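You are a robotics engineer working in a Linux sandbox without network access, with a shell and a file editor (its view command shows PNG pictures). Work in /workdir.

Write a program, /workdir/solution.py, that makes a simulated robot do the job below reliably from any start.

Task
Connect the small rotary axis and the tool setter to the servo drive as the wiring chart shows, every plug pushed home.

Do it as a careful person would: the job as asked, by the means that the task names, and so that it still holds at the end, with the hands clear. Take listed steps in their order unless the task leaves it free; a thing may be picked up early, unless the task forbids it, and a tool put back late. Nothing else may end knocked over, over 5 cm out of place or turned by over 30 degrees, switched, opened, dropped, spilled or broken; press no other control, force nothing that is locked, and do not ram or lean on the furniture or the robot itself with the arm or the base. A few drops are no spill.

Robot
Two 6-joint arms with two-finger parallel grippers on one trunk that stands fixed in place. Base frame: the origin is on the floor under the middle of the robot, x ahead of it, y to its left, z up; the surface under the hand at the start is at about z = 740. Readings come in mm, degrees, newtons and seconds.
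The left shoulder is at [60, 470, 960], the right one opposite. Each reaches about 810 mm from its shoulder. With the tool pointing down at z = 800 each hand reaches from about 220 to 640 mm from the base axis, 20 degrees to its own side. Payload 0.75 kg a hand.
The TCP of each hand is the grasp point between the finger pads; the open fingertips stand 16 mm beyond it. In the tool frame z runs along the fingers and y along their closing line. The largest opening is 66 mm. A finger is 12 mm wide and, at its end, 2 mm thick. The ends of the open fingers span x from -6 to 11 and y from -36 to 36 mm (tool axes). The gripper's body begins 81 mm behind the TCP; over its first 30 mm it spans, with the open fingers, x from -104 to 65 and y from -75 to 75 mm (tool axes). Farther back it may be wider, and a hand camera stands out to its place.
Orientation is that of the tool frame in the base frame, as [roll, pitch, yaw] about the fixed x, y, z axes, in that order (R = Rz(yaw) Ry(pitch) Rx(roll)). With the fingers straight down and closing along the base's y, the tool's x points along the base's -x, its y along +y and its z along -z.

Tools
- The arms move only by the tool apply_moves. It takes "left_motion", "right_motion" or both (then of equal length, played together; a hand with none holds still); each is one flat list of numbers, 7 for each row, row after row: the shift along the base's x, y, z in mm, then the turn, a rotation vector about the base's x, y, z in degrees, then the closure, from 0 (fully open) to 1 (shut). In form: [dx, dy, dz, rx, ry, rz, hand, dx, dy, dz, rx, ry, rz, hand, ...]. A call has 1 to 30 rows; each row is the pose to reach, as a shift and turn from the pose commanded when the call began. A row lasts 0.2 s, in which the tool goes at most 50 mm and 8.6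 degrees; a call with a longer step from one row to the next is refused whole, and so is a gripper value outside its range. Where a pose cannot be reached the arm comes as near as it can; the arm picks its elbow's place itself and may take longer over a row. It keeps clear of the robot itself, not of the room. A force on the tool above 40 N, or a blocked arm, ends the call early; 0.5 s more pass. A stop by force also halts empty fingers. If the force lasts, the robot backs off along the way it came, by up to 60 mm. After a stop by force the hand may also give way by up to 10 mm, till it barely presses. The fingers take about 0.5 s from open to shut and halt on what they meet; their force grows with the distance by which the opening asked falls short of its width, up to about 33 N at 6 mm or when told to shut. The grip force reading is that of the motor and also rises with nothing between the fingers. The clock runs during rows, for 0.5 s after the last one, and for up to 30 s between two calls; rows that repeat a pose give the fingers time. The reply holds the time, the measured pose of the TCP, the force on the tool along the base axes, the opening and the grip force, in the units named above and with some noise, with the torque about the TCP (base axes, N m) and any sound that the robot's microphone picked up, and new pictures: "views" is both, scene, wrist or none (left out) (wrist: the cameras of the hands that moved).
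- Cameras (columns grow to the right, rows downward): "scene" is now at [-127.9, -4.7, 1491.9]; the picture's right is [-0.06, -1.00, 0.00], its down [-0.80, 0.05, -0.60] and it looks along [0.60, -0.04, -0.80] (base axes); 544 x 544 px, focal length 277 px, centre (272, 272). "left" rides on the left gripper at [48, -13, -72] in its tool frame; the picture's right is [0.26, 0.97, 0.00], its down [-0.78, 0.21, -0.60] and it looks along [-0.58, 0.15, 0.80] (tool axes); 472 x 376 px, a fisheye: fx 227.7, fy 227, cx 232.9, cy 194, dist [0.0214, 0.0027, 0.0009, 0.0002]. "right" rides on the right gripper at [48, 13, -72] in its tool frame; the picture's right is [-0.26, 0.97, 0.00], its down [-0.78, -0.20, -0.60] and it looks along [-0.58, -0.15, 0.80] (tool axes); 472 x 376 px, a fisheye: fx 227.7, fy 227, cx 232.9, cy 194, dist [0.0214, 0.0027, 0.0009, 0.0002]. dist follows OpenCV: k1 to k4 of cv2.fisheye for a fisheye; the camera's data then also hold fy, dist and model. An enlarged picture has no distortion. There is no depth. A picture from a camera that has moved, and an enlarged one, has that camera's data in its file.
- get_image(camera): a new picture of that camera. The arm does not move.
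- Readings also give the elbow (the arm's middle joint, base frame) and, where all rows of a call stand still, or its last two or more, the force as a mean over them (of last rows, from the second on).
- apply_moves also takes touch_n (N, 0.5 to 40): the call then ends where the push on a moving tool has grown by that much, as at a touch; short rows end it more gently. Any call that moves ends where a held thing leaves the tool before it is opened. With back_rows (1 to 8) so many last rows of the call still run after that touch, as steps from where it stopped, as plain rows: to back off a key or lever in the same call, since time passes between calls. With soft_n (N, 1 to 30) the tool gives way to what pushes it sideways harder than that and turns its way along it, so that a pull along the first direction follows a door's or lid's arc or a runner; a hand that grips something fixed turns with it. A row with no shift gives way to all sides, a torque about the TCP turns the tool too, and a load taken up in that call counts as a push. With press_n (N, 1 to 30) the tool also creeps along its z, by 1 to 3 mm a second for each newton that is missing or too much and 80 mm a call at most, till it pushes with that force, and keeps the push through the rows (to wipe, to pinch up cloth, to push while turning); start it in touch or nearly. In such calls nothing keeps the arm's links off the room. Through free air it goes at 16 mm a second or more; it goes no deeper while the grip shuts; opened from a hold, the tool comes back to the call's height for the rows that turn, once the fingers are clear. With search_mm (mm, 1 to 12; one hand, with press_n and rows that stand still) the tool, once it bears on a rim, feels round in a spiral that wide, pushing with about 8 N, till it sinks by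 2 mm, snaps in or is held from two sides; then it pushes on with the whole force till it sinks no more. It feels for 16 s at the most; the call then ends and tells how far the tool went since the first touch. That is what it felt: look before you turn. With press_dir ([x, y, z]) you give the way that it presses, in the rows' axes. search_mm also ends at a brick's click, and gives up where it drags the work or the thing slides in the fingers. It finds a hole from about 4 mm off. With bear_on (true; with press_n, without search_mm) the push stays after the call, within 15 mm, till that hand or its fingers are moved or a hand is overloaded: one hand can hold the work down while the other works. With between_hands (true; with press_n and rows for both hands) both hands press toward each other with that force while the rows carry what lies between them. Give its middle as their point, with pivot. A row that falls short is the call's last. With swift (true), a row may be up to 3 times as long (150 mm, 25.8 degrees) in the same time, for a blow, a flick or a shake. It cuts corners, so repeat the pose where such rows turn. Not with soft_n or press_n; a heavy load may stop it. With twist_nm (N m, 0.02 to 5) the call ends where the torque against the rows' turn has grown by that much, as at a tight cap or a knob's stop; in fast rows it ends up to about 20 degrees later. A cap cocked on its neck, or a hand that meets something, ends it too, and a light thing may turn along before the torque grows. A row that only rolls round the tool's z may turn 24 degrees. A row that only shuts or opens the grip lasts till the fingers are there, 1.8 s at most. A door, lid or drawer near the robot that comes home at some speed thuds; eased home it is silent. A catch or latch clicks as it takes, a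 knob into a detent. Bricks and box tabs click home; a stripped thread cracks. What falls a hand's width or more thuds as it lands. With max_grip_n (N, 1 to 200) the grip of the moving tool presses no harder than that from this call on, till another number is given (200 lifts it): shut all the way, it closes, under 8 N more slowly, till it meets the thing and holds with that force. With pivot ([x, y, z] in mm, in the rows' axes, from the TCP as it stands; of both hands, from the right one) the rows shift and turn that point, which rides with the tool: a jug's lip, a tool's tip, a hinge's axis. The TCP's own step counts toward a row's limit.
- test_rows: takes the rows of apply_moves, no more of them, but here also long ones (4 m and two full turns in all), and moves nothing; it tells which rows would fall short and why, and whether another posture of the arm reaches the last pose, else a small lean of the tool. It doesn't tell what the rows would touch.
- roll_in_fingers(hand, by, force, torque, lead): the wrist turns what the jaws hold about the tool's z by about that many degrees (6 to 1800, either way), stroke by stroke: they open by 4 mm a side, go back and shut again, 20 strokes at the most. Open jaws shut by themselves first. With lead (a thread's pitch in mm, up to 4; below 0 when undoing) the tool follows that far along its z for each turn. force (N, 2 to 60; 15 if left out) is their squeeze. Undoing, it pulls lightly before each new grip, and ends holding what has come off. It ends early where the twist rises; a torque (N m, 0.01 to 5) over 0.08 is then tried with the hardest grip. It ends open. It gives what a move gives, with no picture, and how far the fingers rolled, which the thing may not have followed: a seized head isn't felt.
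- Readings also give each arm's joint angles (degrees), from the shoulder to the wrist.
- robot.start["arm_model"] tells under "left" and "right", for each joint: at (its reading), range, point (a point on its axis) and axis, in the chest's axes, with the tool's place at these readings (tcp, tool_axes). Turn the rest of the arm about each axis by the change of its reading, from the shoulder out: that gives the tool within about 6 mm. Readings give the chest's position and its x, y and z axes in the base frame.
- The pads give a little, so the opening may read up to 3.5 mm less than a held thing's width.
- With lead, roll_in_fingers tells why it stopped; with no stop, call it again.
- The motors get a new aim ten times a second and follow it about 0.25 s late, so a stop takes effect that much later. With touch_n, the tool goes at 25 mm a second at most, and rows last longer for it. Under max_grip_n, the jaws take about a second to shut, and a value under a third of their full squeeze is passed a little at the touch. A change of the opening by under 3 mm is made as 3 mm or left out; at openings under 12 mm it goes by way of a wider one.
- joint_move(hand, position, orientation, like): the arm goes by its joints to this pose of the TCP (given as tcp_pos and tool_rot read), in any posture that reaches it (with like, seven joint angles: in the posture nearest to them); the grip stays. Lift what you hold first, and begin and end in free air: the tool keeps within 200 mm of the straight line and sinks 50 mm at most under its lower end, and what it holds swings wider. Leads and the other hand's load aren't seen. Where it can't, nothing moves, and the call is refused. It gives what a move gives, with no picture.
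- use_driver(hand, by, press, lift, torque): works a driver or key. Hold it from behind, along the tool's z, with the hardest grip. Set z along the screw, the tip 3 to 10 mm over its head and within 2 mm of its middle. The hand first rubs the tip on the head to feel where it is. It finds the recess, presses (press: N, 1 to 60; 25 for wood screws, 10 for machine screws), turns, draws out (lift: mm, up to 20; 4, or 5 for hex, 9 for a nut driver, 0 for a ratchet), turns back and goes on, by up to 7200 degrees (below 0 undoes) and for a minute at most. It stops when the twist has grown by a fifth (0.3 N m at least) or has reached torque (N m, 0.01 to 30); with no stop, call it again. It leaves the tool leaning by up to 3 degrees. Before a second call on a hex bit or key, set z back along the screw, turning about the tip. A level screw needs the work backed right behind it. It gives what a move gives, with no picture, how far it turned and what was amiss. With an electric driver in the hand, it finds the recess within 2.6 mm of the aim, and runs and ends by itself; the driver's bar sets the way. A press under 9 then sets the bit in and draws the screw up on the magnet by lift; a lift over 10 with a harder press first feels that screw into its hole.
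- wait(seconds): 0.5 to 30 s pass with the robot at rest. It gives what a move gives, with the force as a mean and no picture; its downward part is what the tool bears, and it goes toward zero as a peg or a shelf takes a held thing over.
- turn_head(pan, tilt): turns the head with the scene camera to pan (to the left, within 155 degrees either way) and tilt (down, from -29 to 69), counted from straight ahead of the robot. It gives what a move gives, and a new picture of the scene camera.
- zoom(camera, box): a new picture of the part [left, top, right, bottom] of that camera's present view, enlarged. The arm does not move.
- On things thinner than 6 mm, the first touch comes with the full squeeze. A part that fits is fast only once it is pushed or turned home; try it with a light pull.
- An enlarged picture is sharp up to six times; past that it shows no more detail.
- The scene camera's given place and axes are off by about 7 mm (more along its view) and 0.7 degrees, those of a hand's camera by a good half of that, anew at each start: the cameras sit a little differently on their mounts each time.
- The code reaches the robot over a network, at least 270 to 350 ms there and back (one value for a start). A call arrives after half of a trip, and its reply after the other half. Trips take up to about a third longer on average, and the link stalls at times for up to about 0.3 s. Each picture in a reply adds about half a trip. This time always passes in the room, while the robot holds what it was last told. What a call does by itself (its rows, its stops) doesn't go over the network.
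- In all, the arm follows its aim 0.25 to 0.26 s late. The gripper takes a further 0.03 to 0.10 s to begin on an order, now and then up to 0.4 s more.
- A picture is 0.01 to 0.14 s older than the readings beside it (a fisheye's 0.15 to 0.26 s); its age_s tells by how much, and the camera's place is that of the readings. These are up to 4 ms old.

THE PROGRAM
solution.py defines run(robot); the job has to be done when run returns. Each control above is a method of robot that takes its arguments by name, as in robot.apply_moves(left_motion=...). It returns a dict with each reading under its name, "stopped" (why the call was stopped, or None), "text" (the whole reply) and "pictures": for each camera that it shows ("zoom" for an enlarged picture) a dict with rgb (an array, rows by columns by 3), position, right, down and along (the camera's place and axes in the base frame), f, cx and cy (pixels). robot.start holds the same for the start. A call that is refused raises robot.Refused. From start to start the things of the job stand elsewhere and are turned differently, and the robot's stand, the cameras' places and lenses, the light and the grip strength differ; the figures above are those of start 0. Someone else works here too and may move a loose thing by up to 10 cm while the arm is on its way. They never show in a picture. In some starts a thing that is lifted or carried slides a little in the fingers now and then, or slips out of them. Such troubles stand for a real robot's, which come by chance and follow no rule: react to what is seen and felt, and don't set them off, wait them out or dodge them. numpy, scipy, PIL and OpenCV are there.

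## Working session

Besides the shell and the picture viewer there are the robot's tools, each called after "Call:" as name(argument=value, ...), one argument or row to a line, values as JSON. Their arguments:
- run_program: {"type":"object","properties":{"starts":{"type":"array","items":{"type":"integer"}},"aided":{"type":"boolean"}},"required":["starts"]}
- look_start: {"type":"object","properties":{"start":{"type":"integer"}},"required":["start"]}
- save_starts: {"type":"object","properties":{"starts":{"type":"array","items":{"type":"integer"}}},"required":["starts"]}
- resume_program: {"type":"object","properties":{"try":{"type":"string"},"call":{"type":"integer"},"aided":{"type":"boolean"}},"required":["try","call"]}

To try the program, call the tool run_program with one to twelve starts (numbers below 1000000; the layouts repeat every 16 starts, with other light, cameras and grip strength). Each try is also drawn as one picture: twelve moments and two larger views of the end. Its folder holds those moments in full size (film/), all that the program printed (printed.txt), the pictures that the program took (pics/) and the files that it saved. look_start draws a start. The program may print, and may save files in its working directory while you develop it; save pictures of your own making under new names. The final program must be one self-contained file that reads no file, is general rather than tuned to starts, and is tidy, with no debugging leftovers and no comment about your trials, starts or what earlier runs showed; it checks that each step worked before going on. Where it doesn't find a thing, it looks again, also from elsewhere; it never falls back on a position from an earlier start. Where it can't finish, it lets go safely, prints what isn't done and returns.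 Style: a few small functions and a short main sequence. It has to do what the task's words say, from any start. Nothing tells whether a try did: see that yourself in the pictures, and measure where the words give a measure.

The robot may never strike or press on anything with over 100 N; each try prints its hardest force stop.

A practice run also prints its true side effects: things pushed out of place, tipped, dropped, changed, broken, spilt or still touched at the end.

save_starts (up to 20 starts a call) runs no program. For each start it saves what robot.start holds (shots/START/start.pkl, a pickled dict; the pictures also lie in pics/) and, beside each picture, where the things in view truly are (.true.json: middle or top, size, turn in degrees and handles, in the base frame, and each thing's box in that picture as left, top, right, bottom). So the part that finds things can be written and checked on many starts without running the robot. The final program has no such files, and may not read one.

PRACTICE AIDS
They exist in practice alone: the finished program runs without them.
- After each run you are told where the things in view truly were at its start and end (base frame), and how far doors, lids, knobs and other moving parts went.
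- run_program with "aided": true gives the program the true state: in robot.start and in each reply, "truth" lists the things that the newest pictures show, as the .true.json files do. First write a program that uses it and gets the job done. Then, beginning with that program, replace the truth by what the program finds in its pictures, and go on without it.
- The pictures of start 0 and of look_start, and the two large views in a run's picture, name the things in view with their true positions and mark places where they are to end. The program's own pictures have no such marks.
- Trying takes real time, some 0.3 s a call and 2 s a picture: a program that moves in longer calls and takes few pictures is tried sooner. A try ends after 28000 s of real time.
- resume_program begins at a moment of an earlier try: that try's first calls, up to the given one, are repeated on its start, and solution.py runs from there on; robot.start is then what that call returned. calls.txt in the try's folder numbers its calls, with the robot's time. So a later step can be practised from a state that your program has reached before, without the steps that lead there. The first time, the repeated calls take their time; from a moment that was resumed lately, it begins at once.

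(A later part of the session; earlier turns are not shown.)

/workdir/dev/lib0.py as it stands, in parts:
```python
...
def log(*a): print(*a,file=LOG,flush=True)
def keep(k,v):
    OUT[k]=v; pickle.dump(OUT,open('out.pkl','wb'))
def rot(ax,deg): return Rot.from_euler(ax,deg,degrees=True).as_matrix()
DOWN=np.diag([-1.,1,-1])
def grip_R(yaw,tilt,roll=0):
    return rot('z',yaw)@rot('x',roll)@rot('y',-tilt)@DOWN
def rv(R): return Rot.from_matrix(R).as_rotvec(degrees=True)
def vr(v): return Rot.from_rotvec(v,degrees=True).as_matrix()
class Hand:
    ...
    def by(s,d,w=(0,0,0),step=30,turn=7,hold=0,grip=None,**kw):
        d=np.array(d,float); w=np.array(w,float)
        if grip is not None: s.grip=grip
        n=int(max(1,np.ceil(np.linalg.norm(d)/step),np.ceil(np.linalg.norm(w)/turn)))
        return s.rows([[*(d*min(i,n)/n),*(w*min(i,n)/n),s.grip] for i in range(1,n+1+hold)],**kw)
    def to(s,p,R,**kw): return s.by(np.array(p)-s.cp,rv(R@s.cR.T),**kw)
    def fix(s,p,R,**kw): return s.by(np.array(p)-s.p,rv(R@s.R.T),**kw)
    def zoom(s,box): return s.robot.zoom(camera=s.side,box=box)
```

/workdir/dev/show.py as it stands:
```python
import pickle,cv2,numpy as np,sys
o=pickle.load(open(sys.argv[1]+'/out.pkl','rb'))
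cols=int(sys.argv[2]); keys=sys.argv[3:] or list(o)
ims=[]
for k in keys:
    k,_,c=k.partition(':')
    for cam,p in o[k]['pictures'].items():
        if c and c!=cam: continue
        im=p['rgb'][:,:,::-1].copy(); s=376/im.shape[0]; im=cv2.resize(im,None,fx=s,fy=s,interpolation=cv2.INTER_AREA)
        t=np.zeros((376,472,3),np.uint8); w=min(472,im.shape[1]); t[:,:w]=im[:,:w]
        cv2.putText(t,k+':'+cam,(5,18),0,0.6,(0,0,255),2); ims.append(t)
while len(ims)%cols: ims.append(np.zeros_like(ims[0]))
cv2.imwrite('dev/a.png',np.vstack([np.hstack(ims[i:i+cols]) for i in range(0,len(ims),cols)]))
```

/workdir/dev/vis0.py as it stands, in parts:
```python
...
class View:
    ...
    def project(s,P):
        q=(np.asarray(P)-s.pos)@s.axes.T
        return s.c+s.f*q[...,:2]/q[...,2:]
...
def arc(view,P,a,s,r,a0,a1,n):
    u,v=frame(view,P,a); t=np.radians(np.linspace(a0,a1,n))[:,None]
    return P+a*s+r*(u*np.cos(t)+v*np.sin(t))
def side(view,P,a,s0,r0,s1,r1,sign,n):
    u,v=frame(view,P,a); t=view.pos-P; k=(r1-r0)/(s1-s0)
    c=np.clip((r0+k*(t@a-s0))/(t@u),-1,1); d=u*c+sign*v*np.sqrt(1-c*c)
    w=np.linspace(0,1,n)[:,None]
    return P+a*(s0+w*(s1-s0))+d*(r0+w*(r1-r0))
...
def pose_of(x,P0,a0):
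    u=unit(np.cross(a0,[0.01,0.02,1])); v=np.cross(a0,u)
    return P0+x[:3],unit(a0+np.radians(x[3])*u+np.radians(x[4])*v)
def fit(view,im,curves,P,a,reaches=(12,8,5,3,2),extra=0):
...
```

View /workdir/dev/a.png

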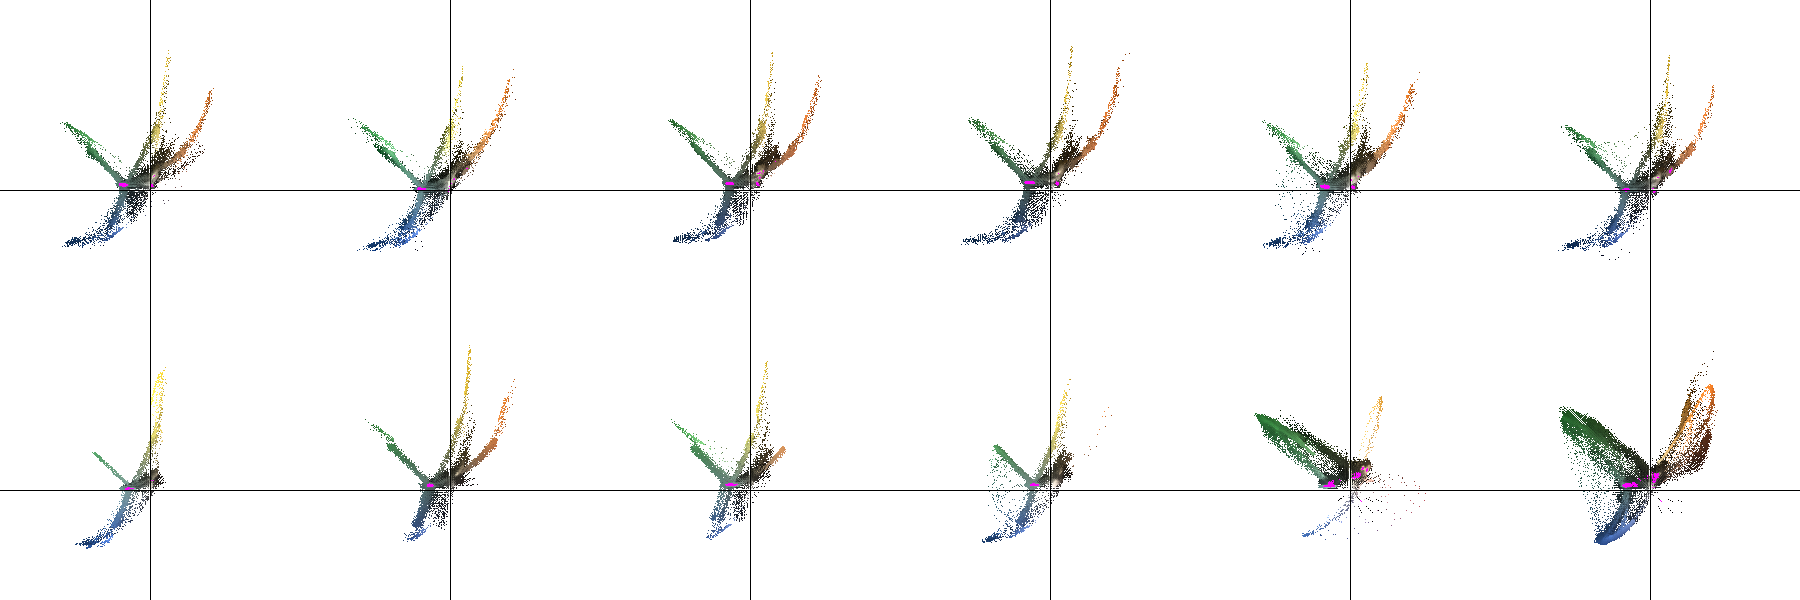

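```bash
cd /workdir; cat >> dev/vis0.py <<'E'
def colour_mask(rgb,colour):
    l=np.log(cv2.GaussianBlur(rgb,(0,0),0.7).astype('f4')+8); a,b=l[...,0]-l[...,1],l[...,2]-l[...,1]
    return {'green':(a<-0.22)&(b<-0.22),'blue':(a<-0.15)&(b>0.22),'yellow':(a>-0.15)&(a<0.28)&(b<-0.48),'orange':(a>=0.3)&(b<-0.3)}[colour].astype('u1')
R=8.25
def plug_curves(view,P,a,dLb=0,dc=0,dr0=0,dr1=0,dr2=0,dLt=0,outline=False):
    Lb=23+dLb; s1=-Lb-2.2-dc; s2=s1-11.5-dLt; r0=6.3+dr0; r1=4.7+dr1; r2=3.4+dr2
    cs=[arc(view,P,a,0,R,-65,65,30)]
    for sg in (1,-1):
        cs+=[side(view,P,a,-Lb+.5,R,-1,R,sg,24),side(view,P,a,s2+.3,r2,(s1+s2)/2,(r1+r2)/2,sg,10)]
    if outline: return cs+[arc(view,P,a,-Lb,R,sg*85,sg*115,8) for sg in (1,-1)]
    return cs+[arc(view,P,a,-Lb,R,-115,115,50),arc(view,P,a,s1,r0,-80,80,20),arc(view,P,a,s2,r2,-110,110,20)]
def fit_outline(view,mask,P,a):
    sdf=cv2.distanceTransform(1-mask,cv2.DIST_L2,5)-cv2.distanceTransform(mask,cv2.DIST_L2,5)
    x=np.zeros(5)
    def res(x):
        px=view.project(np.vstack(plug_curves(view,*pose_of(x,P,a),outline=True)))
        return np.r_[map_coordinates(sdf,px.T[::-1],order=1,mode='nearest'),x*0.2]
    for sc in (30,4): x=least_squares(res,x,loss='cauchy',f_scale=sc,diff_step=None,max_nfev=30).x
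    return (*pose_of(x,P,a),np.median(abs(res(x))))
def draw(view,cs,im=None,k=2):
    im=cv2.resize((255*(view.rgb[:,:,::-1]/255)**0.7).astype('u1'),None,fx=k,fy=k,interpolation=cv2.INTER_CUBIC) if im is None else im
    for c in cs:
        for q in view.project(c): cv2.circle(im,tuple(((q+.5)*k-.5).round().astype(int)),1,(0,0,255),-1)
    return im
E
cat > dev/t6.py <<'E'
import pickle,sys,glob; sys.path.insert(0,'dev')
from vis0 import *
from scipy.spatial.transform import Rotation as Rot
np.set_printoptions(precision=2,suppress=True,linewidth=200)
o=pickle.load(open('runs/005_start0/out.pkl','rb'))
ims=[]
for k,r in (('z50','h50'),('z20','h20'),('z0','h0'),('zup','up'),('zc','c'),('zc2','c2')):
    v=View(o[k]['pictures']['zoom']); p=np.array(o[r]['right_tcp_pos']); T=Rot.from_euler('xyz',o[r]['right_tool_rot'],degrees=True).as_matrix()
    a=T@np.array([-np.cos(np.radians(30)),0,0.5]); P=p+T@[0,0,8]+a*10
    if k in('z50','z20'): P=np.array([352,-335,748.])
    m=colour_mask(v.rgb,'green'); im=cv2.GaussianBlur(v.rgb.astype('f4'),(0,0),0.8)
    P,a,e=fit_outline(v,m,P,a); print(k,'outline',T.T@(P-p),T.T@a,e)
    P,a,x,r,tg,w=fit(v,im,plug_curves,P,a,(8,5,3,2),extra=6); print('      ',T.T@(P-p),np.degrees(np.arcsin((T.T@a)[1:])),x,np.median(abs(r)))
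    ims.append(draw(v,plug_curves(v,P,a,*x))[60:660,120:660])
cv2.imwrite('dev/a.png',np.vstack([np.hstack(ims[:3]),np.hstack(ims[3:])]))
E
time python3 dev/t6.py
```

```text
z50 outline [18.1  -1.43 47.6 ] [-0.87 -0.    0.5 ] 20.111696243286133
       [  8.48 -11.41  82.6 ] [-9.16 36.57] [10.83  0.12 -0.82  2.27  2.66  4.18] 0.7213387517745378
z20 outline [ 4.37 -1.22 25.89] [-0.87 -0.01  0.49] 19.658695220947266
       [-7.   -8.78 50.02] [-7.11 38.53] [12.24  4.25  2.01  0.69  1.61  2.03] 0.5706512798412101
z0 outline [-8.41 -0.27 13.09] [-0.86  0.    0.51] 19.133922576904297
       [-13.21  -0.52  17.1 ] [ 0.33 18.56] [-5.36  2.81 -0.41 -0.33  1.68 -0.67] 0.4143282006658078
zup outline [-8.31 -0.15 13.16] [-0.86 -0.    0.51] 14.187920570373535
       [-3.37 -1.89  7.95] [-5.02 35.85] [-0.42  1.4  -0.32 -2.03  0.12 -0.16] 0.6780973389090785
zc outline [-8.3  -0.06 12.89] [-0.87 -0.    0.5 ] 10.177275657653809
       [-15.76  -0.77  18.24] [-2.69 37.84] [12.06 12.06  1.69 -3.56  0.   -2.69] 0.9760654766295911
zc2 outline [-8.66  0.   13.  ] [-0.87 -0.    0.5 ] 9.372682571411133
       [-11.08  -0.78  16.79] [-3.36 40.15] [ 7.97  5.81 -0.52  0.34  0.3  -1.4 ] 0.4245900556789007
real	0m1.685s
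user	0m1.800s
sys	0m0.072s
```

View /workdir/dev/a.png

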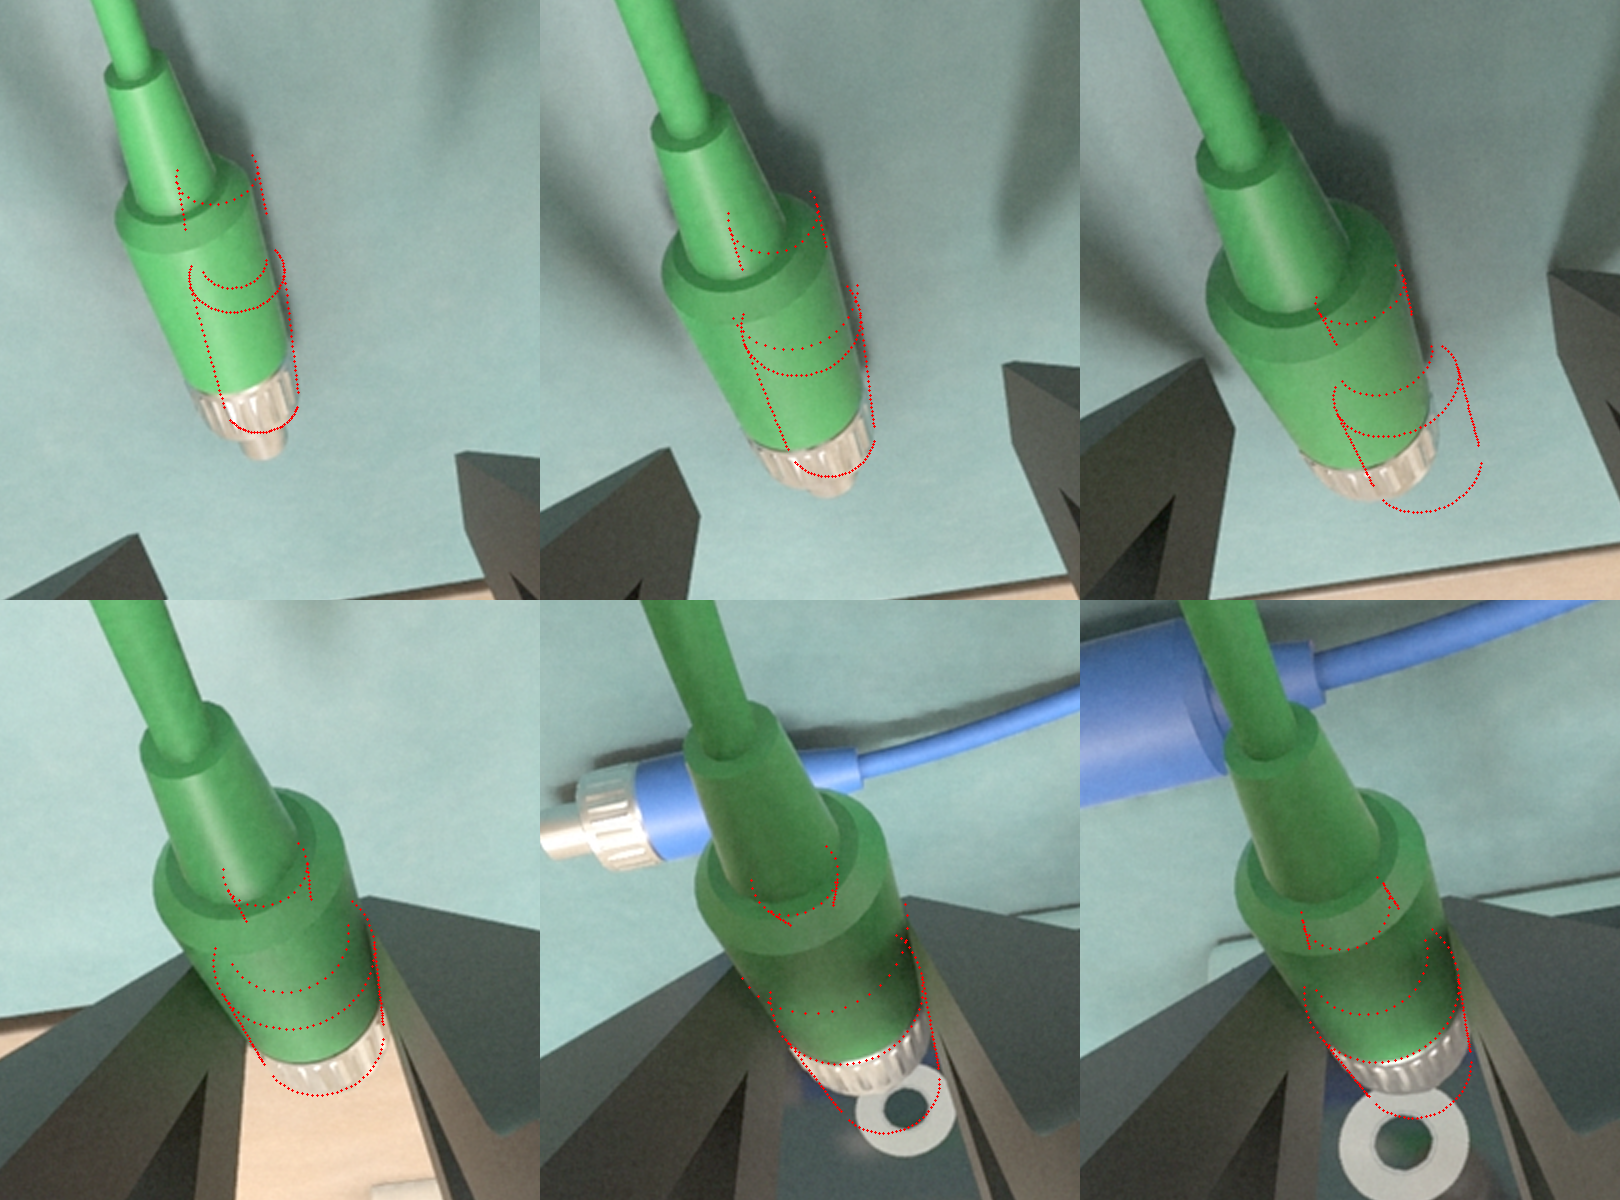

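```bash
cd /workdir; sed -i 's/sdf=cv2.distanceTransform(1-mask,cv2.DIST_L2,5)-cv2.distanceTransform(mask,cv2.DIST_L2,5)/sdf=(cv2.distanceTransform(1-mask,cv2.DIST_L2,5)-cv2.distanceTransform(mask,cv2.DIST_L2,5)).astype(float)/' dev/vis0.py; time python3 dev/t6.py; python3 -c "
import cv2; im=cv2.imread('dev/a.png'); cv2.imwrite('dev/a.png',cv2.resize(im,None,fx=.8,fy=.8,interpolation=cv2.INTER_AREA))"
```

```text
z50 outline [29.09 -6.01 35.24] [-0.78 -0.09  0.62] 0.7436929497811207
       [30.03 -4.09 28.12] [-2.02 29.07] [-3.08 -0.98 -0.85  0.19 -0.27 -0.29] 0.35241268102937906
z20 outline [16.22 -5.19 13.86] [-0.8  -0.08  0.59] 0.6029537000046616
       [18.14 -3.15  7.74] [-1.26 28.4 ] [-3.14 -1.03 -0.66  0.25 -0.22 -0.34] 0.46823915978408726
z0 outline [ 8.76 -3.81  0.07] [-0.83 -0.07  0.55] 0.5920050118518596
       [ 8.72 -3.57 -0.59] [-3.39 31.63] [-0.44 -0.29 -0.03  0.19 -0.04  0.15] 0.12583015850329848
zup outline [ 7.71 -0.58 -1.02] [-0.84 -0.02  0.54] 0.6820854142162946
       [ 7.7  -0.49 -1.62] [-0.99 31.87] [-0.02 -0.22 -0.01  0.17 -0.09  0.18] 0.11242105692777143
zc outline [10.02  0.41 -0.13] [-0.82 -0.03  0.58] 1.0702630308797798
       [ 9.95  0.44 -0.9 ] [-1.27 32.06] [-0.11 -0.23 -0.03  0.03  0.25 -1.92] 0.1572288435234641
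zc2 outline [10.49  0.85  0.35] [-0.55 -0.11  0.83] 0.7556670499085159
       [14.99  1.83 -7.17] [-7.35 54.59] [-17.97  -8.45   1.45   2.76   0.43  14.93] 0.2992039331550085
real	0m1.660s
user	0m1.789s
sys	0m0.072s
```

View /workdir/dev/a.png

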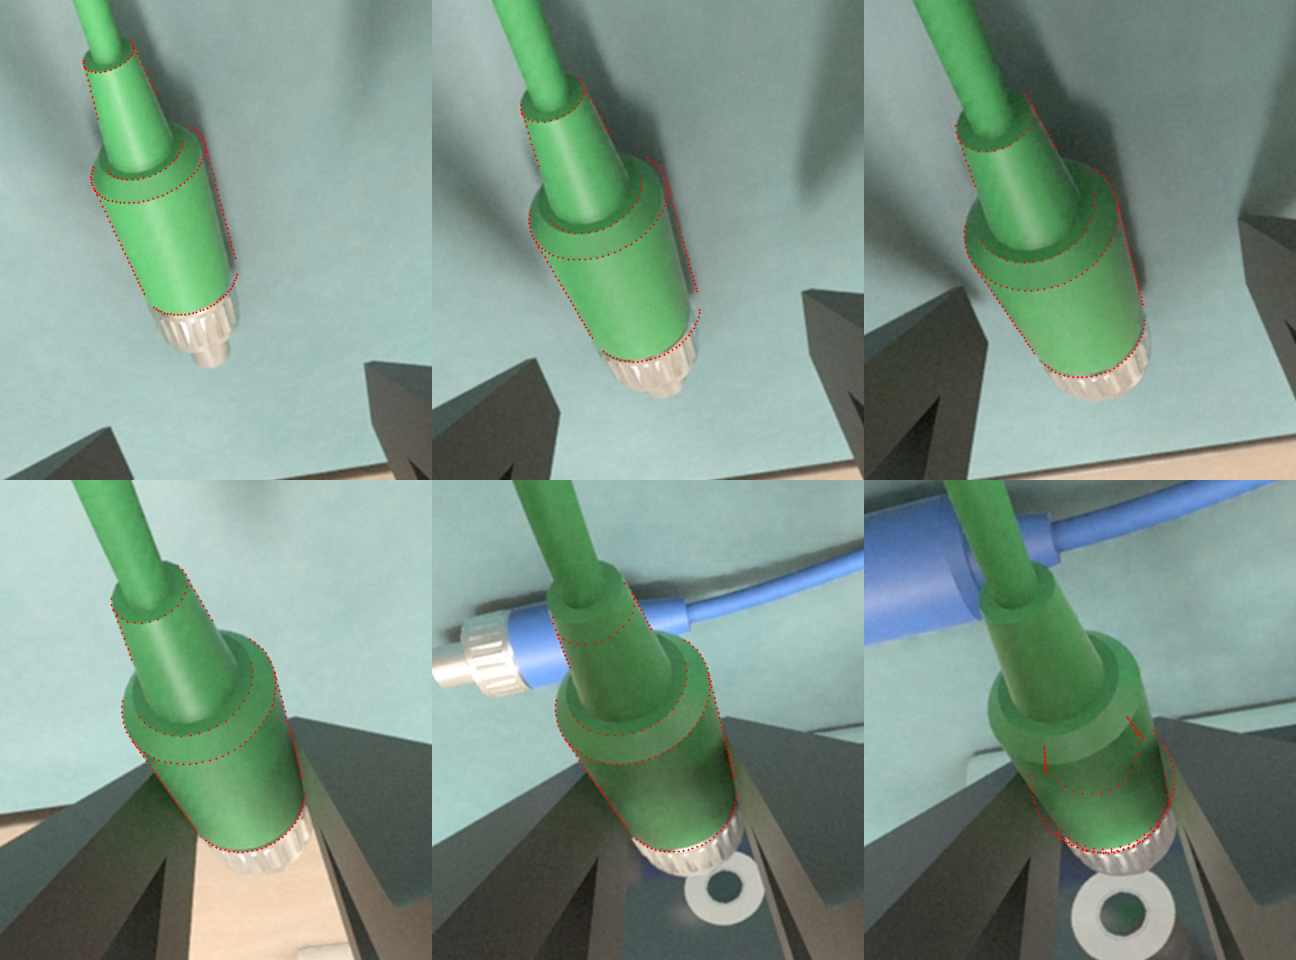

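```bash
cd /workdir; cat > dev/vis1.py <<'E'
import numpy as np, cv2
from scipy.ndimage import map_coordinates
from scipy.optimize import least_squares
BODY_R,BODY_L,BOOT_FROM,BOOT_TO,TIP=8.5,23.7,25.7,37.7,23.0
RING_R,HOLE_R=11.1,4.8
TINT={'green':(-.3,1,-.7),'blue':(0,-1,1),'yellow':(.5,.5,-1),'orange':(1,-.6,-.4)}
def unit(v): return v/np.linalg.norm(v,axis=-1,keepdims=True)
class View:
    def __init__(s,p):
        s.rgb=p['rgb']; s.pos=np.array(p['position'],float)
        u,_,vt=np.linalg.svd(np.array([p['right'],p['down'],p['along']],float)); s.axes=u@vt
        s.f=p['f']; s.c=np.array([p['cx'],p['cy']],float)
    def project(s,P):
        q=(np.asarray(P)-s.pos)@s.axes.T
        return s.c+s.f*q[...,:2]/q[...,2:]
    def ray(s,px):
        q=(np.asarray(px,float)-s.c)/s.f
        return np.concatenate([q,np.ones(q.shape[:-1]+(1,))],-1)@s.axes
    def on_level(s,px,z):
        d=s.ray(px); return s.pos+d*(z-s.pos[2])/d[...,2:]
    def depth(s,P): return (P-s.pos)@s.axes[2]
def sample(im,px):
    return cv2.remap(im,px[...,0].astype('f4'),px[...,1].astype('f4'),cv2.INTER_LINEAR,borderMode=cv2.BORDER_REPLICATE)
def colour_mask(rgb,colour):
    l=np.log(cv2.GaussianBlur(rgb,(0,0),0.7).astype('f4')+8); a,b=l[...,0]-l[...,1],l[...,2]-l[...,1]
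    return {'green':(a<-0.22)&(b<-0.22),'blue':(a<-0.15)&(b>0.22),'yellow':(a>-0.15)&(a<0.28)&(b<-0.48),'orange':(a>=0.3)&(b<-0.3)}[colour].astype('u1')
def facing(view,P,a):
    t=view.pos-P; u=unit(t-(t@a)*a); return u,np.cross(a,u)
def arc(view,P,a,s,r,a0,a1,n):
    u,v=facing(view,P,a); t=np.radians(np.linspace(a0,a1,n))[:,None]
    return P+a*s+r*(u*np.cos(t)+v*np.sin(t))
def flank(view,P,a,s0,r0,s1,r1,sign,n):
    u,v=facing(view,P,a); t=view.pos-P; k=(r1-r0)/(s1-s0)
    c=np.clip((r0+k*(t@a-s0))/(t@u),-1,1); d=u*c+sign*v*np.sqrt(1-c*c)
    w=np.linspace(0,1,n)[:,None]
    return P+a*(s0+w*(s1-s0))+d*(r0+w*(r1-r0))
def plug_outline(view,P,a):
    cs=[arc(view,P,a,0,BODY_R,65,-65,30)]
    for sg in (1,-1):
        cs+=[c[::sg] for c in (flank(view,P,a,1-BODY_L,BODY_R,-1,BODY_R,sg,24),flank(view,P,a,.5-BOOT_TO,3.5,6-BOOT_TO,4.2,sg,10),arc(view,P,a,-BODY_L,BODY_R,sg*115,sg*85,10))]
    return cs
def plug_creases(view,P,a):
    return [arc(view,P,a,-BODY_L,BODY_R,-60,60,24),arc(view,P,a,-BOOT_FROM,6.5,-70,70,16),arc(view,P,a,-BOOT_TO,3.4,-80,80,12)]
def ring_outline(view,P,a):
    return [arc(view,P,a,0,RING_R,0,355,72),arc(view,P,a,0,HOLE_R,350,0,36)]
def normals(px):
    t=unit(np.gradient(px,axis=0)); return np.stack([t[:,1],-t[:,0]],1)
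def snap(im,px,nrm,reach,signed):
    t=np.arange(-reach-1,reach+1.01,0.5); tan=nrm[:,::-1]*[-1,1]
    prof=sum(sample(im,px[:,None]+nrm[:,None]*t[:,None]+k*tan[:,None]) for k in (-2,0,2))/3
    g=prof[:,:-2]-prof[:,2:]; g=g if signed else abs(g); t=t[1:-1]
    i=np.clip((g*np.exp(-0.5*(t/reach)**2)).argmax(1),1,len(t)-2); j=np.arange(len(px))
    a,b,c=g[j,i-1],g[j,i],g[j,i+1]
    off=t[i]+0.25*np.clip((c-a)/np.maximum(2*b-a-c,1e-6),-2,2)
    return px+nrm*off[:,None],np.clip(b/3,0,1)*((px>2)&(px<im.shape[0]-3)).all(1)
def nudged(x,P0,a0):
    u=unit(np.cross(a0,[0.01,0.02,1])); v=np.cross(a0,u)
    return P0+x[:3],unit(a0+np.radians(x[3])*u+np.radians(x[4])*v)
def fit_edges(view,layers,P,a,reaches):
    x=np.zeros(5)
    for reach in reaches:
        found=[]
        for curves,im,signed in layers:
            pcs=[view.project(c) for c in curves(view,*nudged(x,P,a))]; nrm=np.vstack([normals(c) for c in pcs])
            found.append((nrm,*snap(im,np.vstack(pcs),nrm,reach,signed)))
        nrm,tgt,w=(np.concatenate(k) for k in zip(*found))
        def miss(x): return ((view.project(np.vstack([c for l in layers for c in l[0](view,*nudged(x,P,a))]))-tgt)*nrm).sum(1)
        x=least_squares(lambda x:np.r_[w*miss(x),x*0.05],x,loss='cauchy',f_scale=reach/4,max_nfev=8).x
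    return (*nudged(x,P,a),np.mean((abs(miss(x))<0.7)&(w>0.5)))
def hull(im,px,value): cv2.fillConvexPoly(im,cv2.convexHull(np.round(px).astype('i4')),value)
def plug_stencil(view,P,a,paint):
    for grow,val in ((3,-1),(0,1)):
        paint(np.vstack([arc(view,P,a,s,BODY_R+grow,0,340,18) for s in (grow,-BODY_L)]),val)
    paint(np.vstack([arc(view,P,a,s,r,0,340,18) for s,r in ((-BOOT_FROM,5),(-BOOT_TO,3.4))]),1)
def ring_stencil(view,P,a,paint):
    for r,val in ((RING_R+3,-1),(RING_R,1),(HOLE_R,-3)): paint(arc(view,P,a,0,r,0,350,36),val)
def best_match(view,mask,stencil,P,a,scales,within):
    small=cv2.resize(mask.astype('f4')*2-1,None,fx=.5,fy=.5,interpolation=cv2.INTER_AREA); best=(-1,P)
    for k in scales:
        Q=view.pos+k*(P-view.pos); c=view.project(Q); h=int(min(22*view.f/view.depth(Q),200)); t=np.zeros((2*h+1,2*h+1),'f4')
        stencil(view,Q,a,lambda pts,val:hull(t,(view.project(pts)-c)/2+h,val))
        score=cv2.matchTemplate(cv2.copyMakeBorder(small,h,h,h,h,cv2.BORDER_CONSTANT,value=0),t,cv2.TM_CCORR)/abs(t).sum()
        px=np.indices(score.shape)[::-1].transpose(1,2,0)*2+0.5
        score[np.linalg.norm(px-c,axis=2)>within*view.f/view.depth(Q)]=-1
        i=np.unravel_index(score.argmax(),score.shape)
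        if score[i]>best[0]: best=(score[i],view.pos+view.ray(px[i])*view.depth(Q))
    return best
def fit_plug(view,colour,P,a,within=30):
    mask=colour_mask(view.rgb,colour)
    score,P=best_match(view,mask,plug_stencil,P,a,(.8,.87,.94,1,1.07,1.15),within)
    sdf=(cv2.distanceTransform(1-mask,cv2.DIST_L2,5)-cv2.distanceTransform(mask,cv2.DIST_L2,5)).astype(float)
    def res(x): return np.r_[map_coordinates(sdf,view.project(np.vstack(plug_outline(view,*nudged(x,P,a)))).T[::-1],order=1,mode='nearest'),x*0.2]
    P,a=nudged(least_squares(res,np.zeros(5),loss='cauchy',f_scale=3,max_nfev=20).x,P,a)
    im=cv2.GaussianBlur(view.rgb.astype('f4'),(0,0),0.8); tint=im@np.array(TINT[colour],'f4')
    P,a,_=fit_edges(view,[(plug_outline,tint,True)],P,a,(8,4))
    return (*fit_edges(view,[(plug_outline,tint,True),(plug_creases,im.max(2),False)],P,a,(4,2,2)),score)
def fit_ring(view,P,a,within=25):
    grey=cv2.GaussianBlur(view.rgb.astype('f4'),(0,0),0.8).min(2)
    score,P=max((best_match(view,grey>th,ring_stencil,P,a,(.85,.92,1,1.08,1.17),within) for th in (65,100)),key=lambda m:m[0])
    return (*fit_edges(view,[(ring_outline,grey,True)],P,a,(6,3,2,2)),score)
def draw(view,cs,im=None,k=2):
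    im=cv2.resize((255*(view.rgb[:,:,::-1]/255)**0.7).astype('u1'),None,fx=k,fy=k,interpolation=cv2.INTER_CUBIC) if im is None else im
    for c in cs:
        for q in view.project(c): cv2.circle(im,tuple(((q+.5)*k-.5).round().astype(int)),1,(0,0,255),-1)
    return im
E
cat > dev/t6.py <<'E'
import pickle,sys,glob; sys.path.insert(0,'dev')
from vis1 import *
from scipy.spatial.transform import Rotation as Rot
np.set_printoptions(precision=2,suppress=True,linewidth=200)
o=pickle.load(open('runs/005_start0/out.pkl','rb'))
ims=[]
for k,r in (('z50','h50'),('z20','h20'),('z0','h0'),('zup','up'),('zc','c'),('zc2','c2')):
    v=View(o[k]['pictures']['zoom']); p=np.array(o[r]['right_tcp_pos']); T=Rot.from_euler('xyz',o[r]['right_tool_rot'],degrees=True).as_matrix()
    a=T@np.array([-np.cos(np.radians(30)),0,0.5]); P=p+T@[0,0,8]+a*0
    if k in('z50','z20'): P=np.array([352,-335,748.])
    P,a,q,sc=fit_plug(v,'green',P,a); print(k,T.T@(P-p),np.degrees(np.arcsin((T.T@a)[1:])),q,sc,P)
    if k in('zc','zc2'): print('   ring',fit_ring(v,np.array([495,-315,786.]),np.array([1.,0,0])))
E
time python3 dev/t6.py
```

```text
z50 [27.12 -4.26 29.12] [-5.   22.18] 0.12941176470588237 0.9396909 [ 347.29 -316.03  759.16]
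z20 [14.02 -4.04 18.8 ] [-4.72 36.43] 0.1 0.9443794 [ 346.82 -323.65  749.02]
z0 [12.23 -2.56 -7.18] [-5.97 39.82] 0.11764705882352941 0.9462018 [ 346.26 -314.05  756.25]
zup [ 5.88 -1.1   0.03] [-4.13 38.55] 0.15294117647058825 0.85810053 [ 346.14 -325.58  803.64]
zc [ 8.07 -0.37  6.69] [-4.19 35.39] 0.11764705882352941 0.8834895 [ 409.9  -318.65  806.13]
   ring (array([ 486.85, -322.35,  791.24]), array([ 1.  , -0.08, -0.03]), np.float64(0.7962962962962963), np.float32(0.7555679))
zc2 [6.19 0.37 9.82] [-0.29 41.47] 0.11764705882352941 0.87933946 [ 446.17 -314.11  783.5 ]
   ring (array([ 485.33, -321.85,  790.79]), array([ 1.  , -0.07, -0.01]), np.float64(0.9166666666666666), np.float32(0.81698895))
real	0m1.417s
user	0m1.483s
sys	0m0.069s
```

```bash
cd /workdir; sed -i 's/cs=\[arc(view,P,a,0,BODY_R,65,-65,30)\]/cs=[arc(view,P,a,0,BODY_R,-65,65,30)]/; s/cs+=\[c\[::sg\] for c/cs+=[c[::-sg] for c/' dev/vis1.py;  time python3 dev/t6.py
```

```text
z50 [27.58 -7.11 40.88] [-4.13 32.7 ] 0.8941176470588236 0.9396909 [ 344.79 -321.73  748.78]
z20 [14.52 -5.93 17.61] [-3.71 32.38] 0.8823529411764706 0.9443794 [ 344.89 -322.71  749.8 ]
z0 [ 7.3  -4.33  2.69] [-3.68 32.7 ] 0.8941176470588236 0.9462018 [ 344.89 -323.41  750.3 ]
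zup [ 6.42 -1.08  1.36] [-1.25 32.36] 0.8 0.85810053 [ 346.13 -325.81  802.22]
zc [ 8.81 -0.02  1.91] [-1.4 32.8] 0.8117647058823529 0.8834895 [ 406.94 -318.25  809.95]
   ring (array([ 486.85, -322.35,  791.24]), array([ 1.  , -0.08, -0.03]), np.float64(0.7962962962962963), np.float32(0.7555679))
zc2 [8.44 0.42 2.72] [-1.25 32.83] 0.8235294117647058 0.87933946 [ 440.58 -314.15  788.42]
   ring (array([ 485.33, -321.85,  790.79]), array([ 1.  , -0.07, -0.01]), np.float64(0.9166666666666666), np.float32(0.81698895))
real	0m1.216s
user	0m1.344s
sys	0m0.068s
```

```bash
cd /workdir; cat > dev/exp1.py <<'E'
def between(a,b):
    c=np.cross(a,b); return vr(np.degrees(unit(c+1e-12)*np.arctan2(np.linalg.norm(c),a@b)))
def look(H,key,box=[130,70,330,270]):
    z=H.zoom(box); keep(key,z); return View(z['pictures']['zoom'])
def pick(H,colour,C,yaw,tilt):
    R=grip_R(yaw,tilt); a=rot('z',yaw)[:,0]; P=C+a*7
    H.to(C+[0,0,100],R,grip=0.45); H.fix(C+[0,0,45]-a*15,R)
    v=look(H,'hover',[110,10,350,250]); P,a,q,sc=fit_plug(v,colour,P,a); log('lying',P,a,q,sc)
    R=between(H.R[:,1],unit(H.R[:,1]-(H.R[:,1]@a)*a))@H.R
    G=P-a*13-R[:,2]*9.5
    H.fix(G+[0,0,12],R)
    H.fix(G+[0,0,-12],R,step=4,touch_n=4)
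    H.by([0,0,0],grip=1)
    H.by([0,0,60])
    return H.R.T@a
def run(robot):
    L=Hand(robot,'left'); H=Hand(robot,'right')
    L.to([280,470,1080],DOWN)
    at=pick(H,'green',np.array([352,-325,748.]),-87,25)
    S=np.array([492,-318,788.]); Pt=np.array([0,0,9.5])+at*13
    R=grip_R(0,25)
    H.fix(S+[-95,0,25],R)
    H.fix(S-[TIP+35,0,0]-R@Pt,R)
    for i,d in enumerate((30,22,14,6)):
        v=look(H,f'al{i}')
        P,a,q,sc=fit_plug(v,'green',H.p+H.R@Pt,H.R@at); Pt=H.R.T@(P-H.p); at=H.R.T@a
        S1,n1,q2,sc2=fit_ring(v,S,np.array([1.,0,0]))
        if q2>0.5: S,n=S1,n1
        tip=P+a*TIP; E=between(n,np.array([1.,0,0]))
        log('plug',Pt,np.degrees(np.arcsin(at[1:])),f'{q:.2f} ring',S1,np.degrees(n1[1:]),f'{q2:.2f} tip-S',E@(tip-S),'ang',np.degrees(E@a)[1:])
        Rm=between(a,n)
        H.by(E@(S-d*n-(H.p+Rm@(tip-H.p))),rv(Rm),step=5)
    v=look(H,'al9')
    P,a,q,sc=fit_plug(v,'green',H.p+H.R@Pt,H.R@at); log('tip-S',E@(P+a*TIP-S),'ang',np.degrees(E@a)[1:])
    H.by([0,0,0],hold=3,press_n=20,search_mm=4,press_dir=[1,0,0]); log(H.r['text'])
    v=look(H,'in')
    P,a,q,sc=fit_plug(v,'green',H.p+H.R@Pt,H.R@at); log('tip-S',E@(P+a*TIP-S),'ang',np.degrees(E@a)[1:],H.R.T@(P-H.p))
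    H.by([0,0,0],grip=0.5)
    v=look(H,'open')
    H.by([-20,0,40])
    v=look(H,'up',[110,10,350,250])
E
cat dev/lib0.py dev/vis1.py dev/exp1.py > solution.py
```

```text
(no output)
```

Call:
run_program(
  starts=[0],
  aided=true,
)

```text
start 0: the program ran to its end; ended at 49 s after 25 calls; force stops 0; side effects: none; picture: runs/007_start0/film.png
truly, at the start (base frame, mm): orange lead middle [417.0, -2.0, 744.0]; orange plug middle [360.0, 233.0, 748.0], turned 15.0 degrees; orange plug middle [477.0, -235.0, 748.0], turned 8.0 degrees; green lead middle [337.0, -83.0, 743.0]; green plug middle [323.0, 159.0, 748.0], turned 3.0 degrees; green plug middle [352.0, -325.0, 748.0], turned 3.0 degrees; blue lead middle [453.0, -103.0, 743.0]; blue plug middle [460.0, 137.0, 748.0], turned 3.0 degrees; blue plug middle [447.0, -343.0, 748.0], turned 2.0 degrees; yellow lead middle [455.0, 131.0, 744.0]; yellow plug middle [471.0, -29.0, 751.0], turned 66.0 degrees
truly, at the end (base frame, mm): orange lead middle [417.0, -2.0, 744.0]; orange plug middle [360.0, 233.0, 748.0], turned 15.0 degrees; orange plug middle [477.0, -235.0, 748.0], turned 8.0 degrees; green lead middle [359.0, -138.0, 745.0]; green plug middle [322.0, 98.0, 749.0], turned 4.0 degrees; green plug middle [469.0, -308.0, 751.0], turned 15.0 degrees; blue lead middle [452.0, -103.0, 743.0]; blue plug middle [460.0, 137.0, 748.0], turned 3.0 degrees; blue plug middle [448.0, -343.0, 749.0], turned 5.0 degrees; yellow lead middle [455.0, 131.0, 744.0]; yellow plug middle [471.0, -29.0, 751.0], turned 66.0 degrees; stepped top jaw middle [343.0, 445.0, 760.0], turned 3.0 degrees; wiring chart middle [715.0, -112.0, 873.0], turned -90.0 degrees; master jaw middle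 [335.0, 530.0, 759.0], turned -6.0 degrees; stepped top jaw middle [428.0, 445.0, 760.0], turned -4.0 degrees; master jaw middle [420.0, 530.0, 759.0], turned 7.0 degrees
```

```bash
cd /workdir; grep -v -E '^(left|right)(_| joints)|^chest|^head' runs/007_start0/log.txt | sed 's/the commanded pose now lies.*//' | cut -c1-330; python3 dev/show.py runs/007_start0 4 hover al0 al1 al3 al9 in open up
```

```text
left t3.3 p [ 283.   468.4 1086.6] cmd-p [-3.   1.6 -6.6] dR [ 0.9 -0.   0.2] F [2.3 0.2 0.3] gap 65.9 0.1  []
right t6.8 p [ 348.8 -326.9  851.4] cmd-p [ 3.2  1.9 -3.4] dR [ 1.  -0.  -0.6] F [-0.8 -0.3  0.9] gap 35.8 0.2  []
right t8.3 p [ 349.8 -313.5  793.7] cmd-p [ 4.6  5.4 -4.1] dR [ 1.4 -0.2 -0.3] F [-1.1 -2.   1.3] gap 35.8 0.1  []
lying [ 344.7 -322.4  749.8] [-0. -1. -0.] 0.9058823529411765 0.95715034
right t9.9 p [ 345.3 -305.3  771. ] cmd-p [ 4.3  5.3 -4.2] dR [ 1.6 -0.2 -0.2] F [-1.9 -0.5  0.7] gap 35.8 0.1  []
right t12.0 p [ 345.2 -304.1  756.4] cmd-p [  4.2   4.1 -13.7] dR [ 1.7 -0.2  0.1] F [-0.5 -0.1 10.1] gap 35.5 0.0 stopped in row 6 (right hand): the force on the tool changed by as much as was asked; 
right t13.2 p [ 345.6 -303.7  756.5] cmd-p [  3.8   3.7 -13.8] dR [ 1.6 -0.4 -0.2] F [ 1.4 -0.8  2.3] gap 15.4 32.9  []
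right t14.5 p [ 342.1 -305.1  807.6] cmd-p [ 7.3  5.1 -4.9] dR [ 2.1 -1.4 -0.5] F [ 0.   0.5 -2.3] gap 15.4 33.1  []
right t17.9 p [ 399.2 -315.2  814.9] cmd-p [ 5.1  2.3 -6.8] dR [ 0.7 -0.8  0.1] F [ 2.6  1.5 -1.1] gap 15.4 33.0  []
right t19.0 p [ 416.8 -318.7  806.3] cmd-p [  5.3   3.  -15.7] dR [ 0.  -0.1 -0.1] F [-1.5 -1.5  1. ] gap 15.4 33.1  []
plug [-12.4  -2.8  18.9] [-7.3 39.2] 0.54 ring [ 487.5 -322.6  793.8] [-4.   0.4] 1.00 tip-S [-29.   -3.5  -4.5] ang [ -3.  -14.1]
right t21.1 p [ 418.  -315.5  802.5] cmd-p [ -0.    1.  -18.2] dR [-0.9  0.2  0.1] F [0.7 0.3 1.5] gap 15.4 33.2  []
plug [-10.7  -1.3  15.6] [-6.5 36. ] 0.76 ring [ 457.4 -312.2  807.7] [-2.9 -6.7] 0.19 tip-S [-28.6   3.5   5.5] ang [0.5 3.6]
right t23.0 p [ 420.8 -319.2  797.9] cmd-p [  4.1   1.6 -16.6] dR [-0.   0.4 -0.7] F [-2.6 -1.6  1.2] gap 15.4 33.2  []
plug [-10.5  -2.   16.1] [-7.1 36.3] 0.74 ring [ 490.1 -314.8  805.6] [-0.8 -6.7] 0.29 tip-S [-25.7  -0.8  -2.2] ang [ 0.3 -0.2]
right t25.1 p [ 431.9 -318.   799.6] cmd-p [  4.7   1.5 -16.2] dR [-0.1  0.2 -0.5] F [-2.4 -1.2  0.9] gap 15.4 32.8  []
plug [-10.3  -2.4  16.4] [-6.9 36.2] 0.76 ring [ 488.  -313.8  805.9] [-0.8  2.7] 0.29 tip-S [-14.6   0.5  -0.9] ang [ 0.  -0.1]
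right t27.0 p [ 439.8 -318.1  800. ] cmd-p [  5.3   1.2 -15.8] dR [-0.2  0.  -0.5] F [-3.2 -0.5  1.7] gap 15.4 32.5  []
tip-S [-5.7  0.7 -0.4] ang [ 0.  -0.1]
right t45.2 p [ 445.8 -315.3  797.1] cmd-p [ -0.7  -1.6 -12.9] dR [-0.2 -0.3 -1.2] F [-7.3  3.   0.8] gap 15.4 33.2  ['the right tool went since the first touch: [1.5, 3.2, 0.3]']
t: 45.2
the right tool went since the first touch: [1.5, 3.2, 0.3]
tip-S [-2.2  5.5 -0.2] ang [2.1 3.5] [-10.6  -1.9  14.1]
right t47.1 p [ 447.8 -320.4  797.2] cmd-p [ -2.7   3.5 -13. ] dR [-0.1 -0.3 -0.6] F [-1.5 -0.4  0.7] gap 33.3 0.0  []
right t48.8 p [ 429.9 -323.1  830.5] cmd-p [-4.8  6.2 -6.3] dR [ 0.2 -0.8 -0.5] F [ 2.6  1.2 -1.6] gap 33.3 0.1  []
```

View /workdir/dev/a.png

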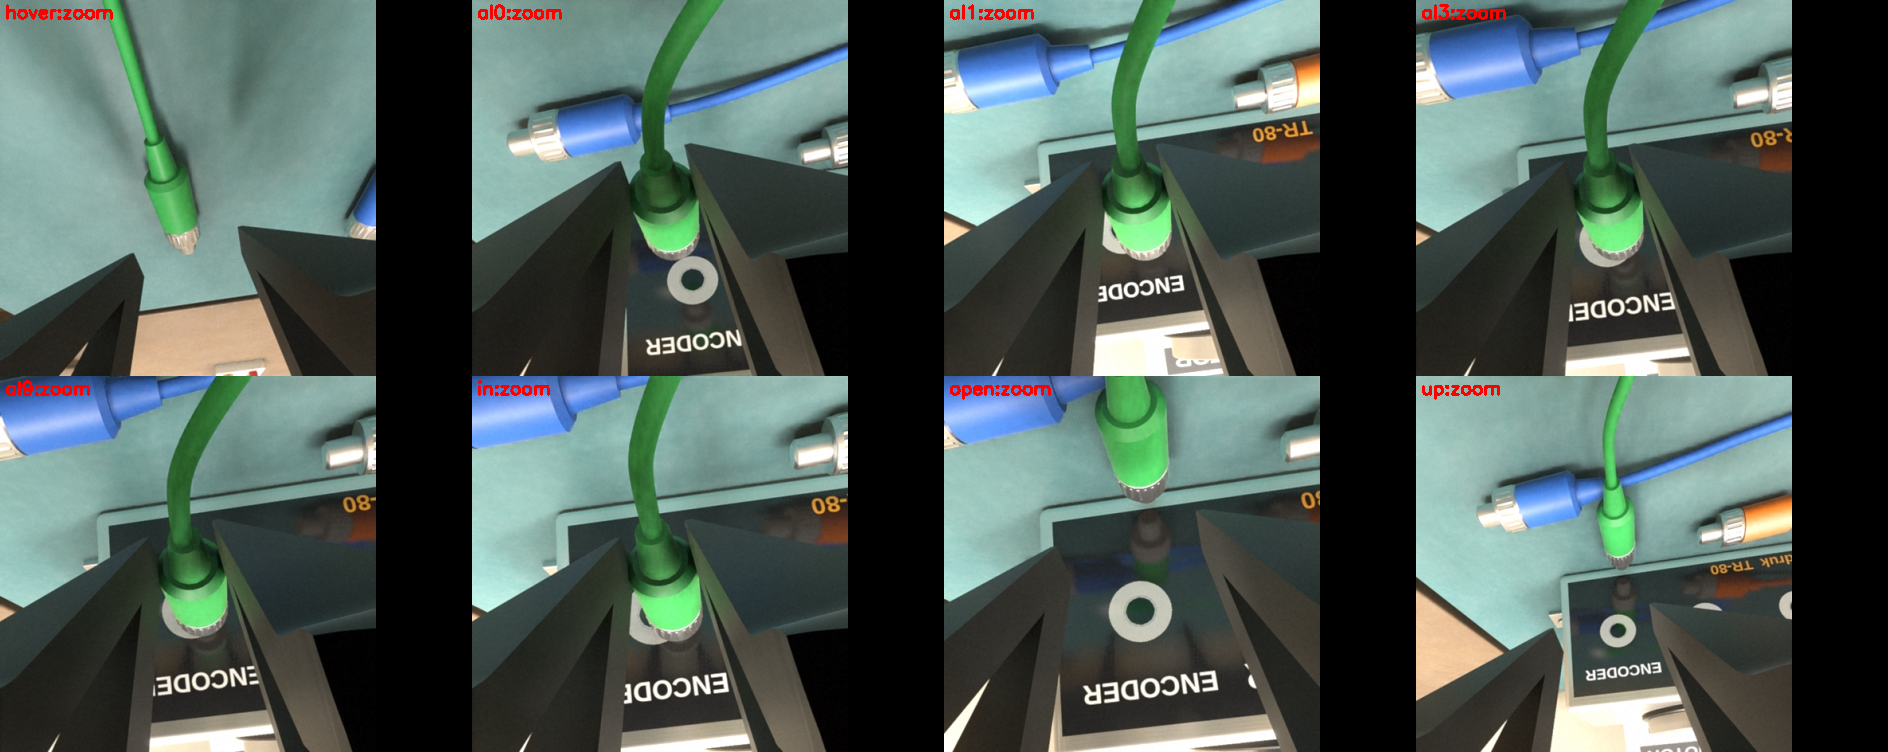

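```bash
cd /workdir; cat > dev/exp2.py <<'E'
def run(robot):
    L=Hand(robot,'left'); H=Hand(robot,'right')
    rec=[]
    for h,P,roll in ((H,[430,-260,830],0),(L,[430,30,830],-25)):
        R=grip_R(0,15,roll)
        h.to(np.array(P)+[-60,0,60],R); h.to(P,R)
        keep(h.side+'66',h.zoom([110,40,370,300]))
        h.by([0,0,0],grip=0.5); keep(h.side+'33',h.zoom([130,70,330,270]))
        for ax in range(3):
            for sg,n in ((1,6),(-1,12),(1,6)):
                for i in range(n):
                    d=np.zeros(3); d[ax]=sg*2
                    r=h.by(d); rec.append((h.side,h.cp.copy(),h.cR.copy(),h.p.copy(),h.R.copy(),r[h.side+'_joint angles'],r['t']))
        rng=np.random.default_rng(0)
        for i in range(30):
            r=h.fix(np.array(P)+rng.normal(0,3,3),R@vr(rng.normal(0,.7,3)),hold=i%3); rec.append((h.side,h.cp.copy(),h.cR.copy(),h.p.copy(),h.R.copy(),r[h.side+'_joint angles'],r['t']))
        h.to([280,470 if h is L else -470,1080],DOWN)
    keep('rec',rec); keep('model',robot.start['arm_model'])
E
cat dev/lib0.py dev/exp2.py > solution.py
```

```text
(no output)
```

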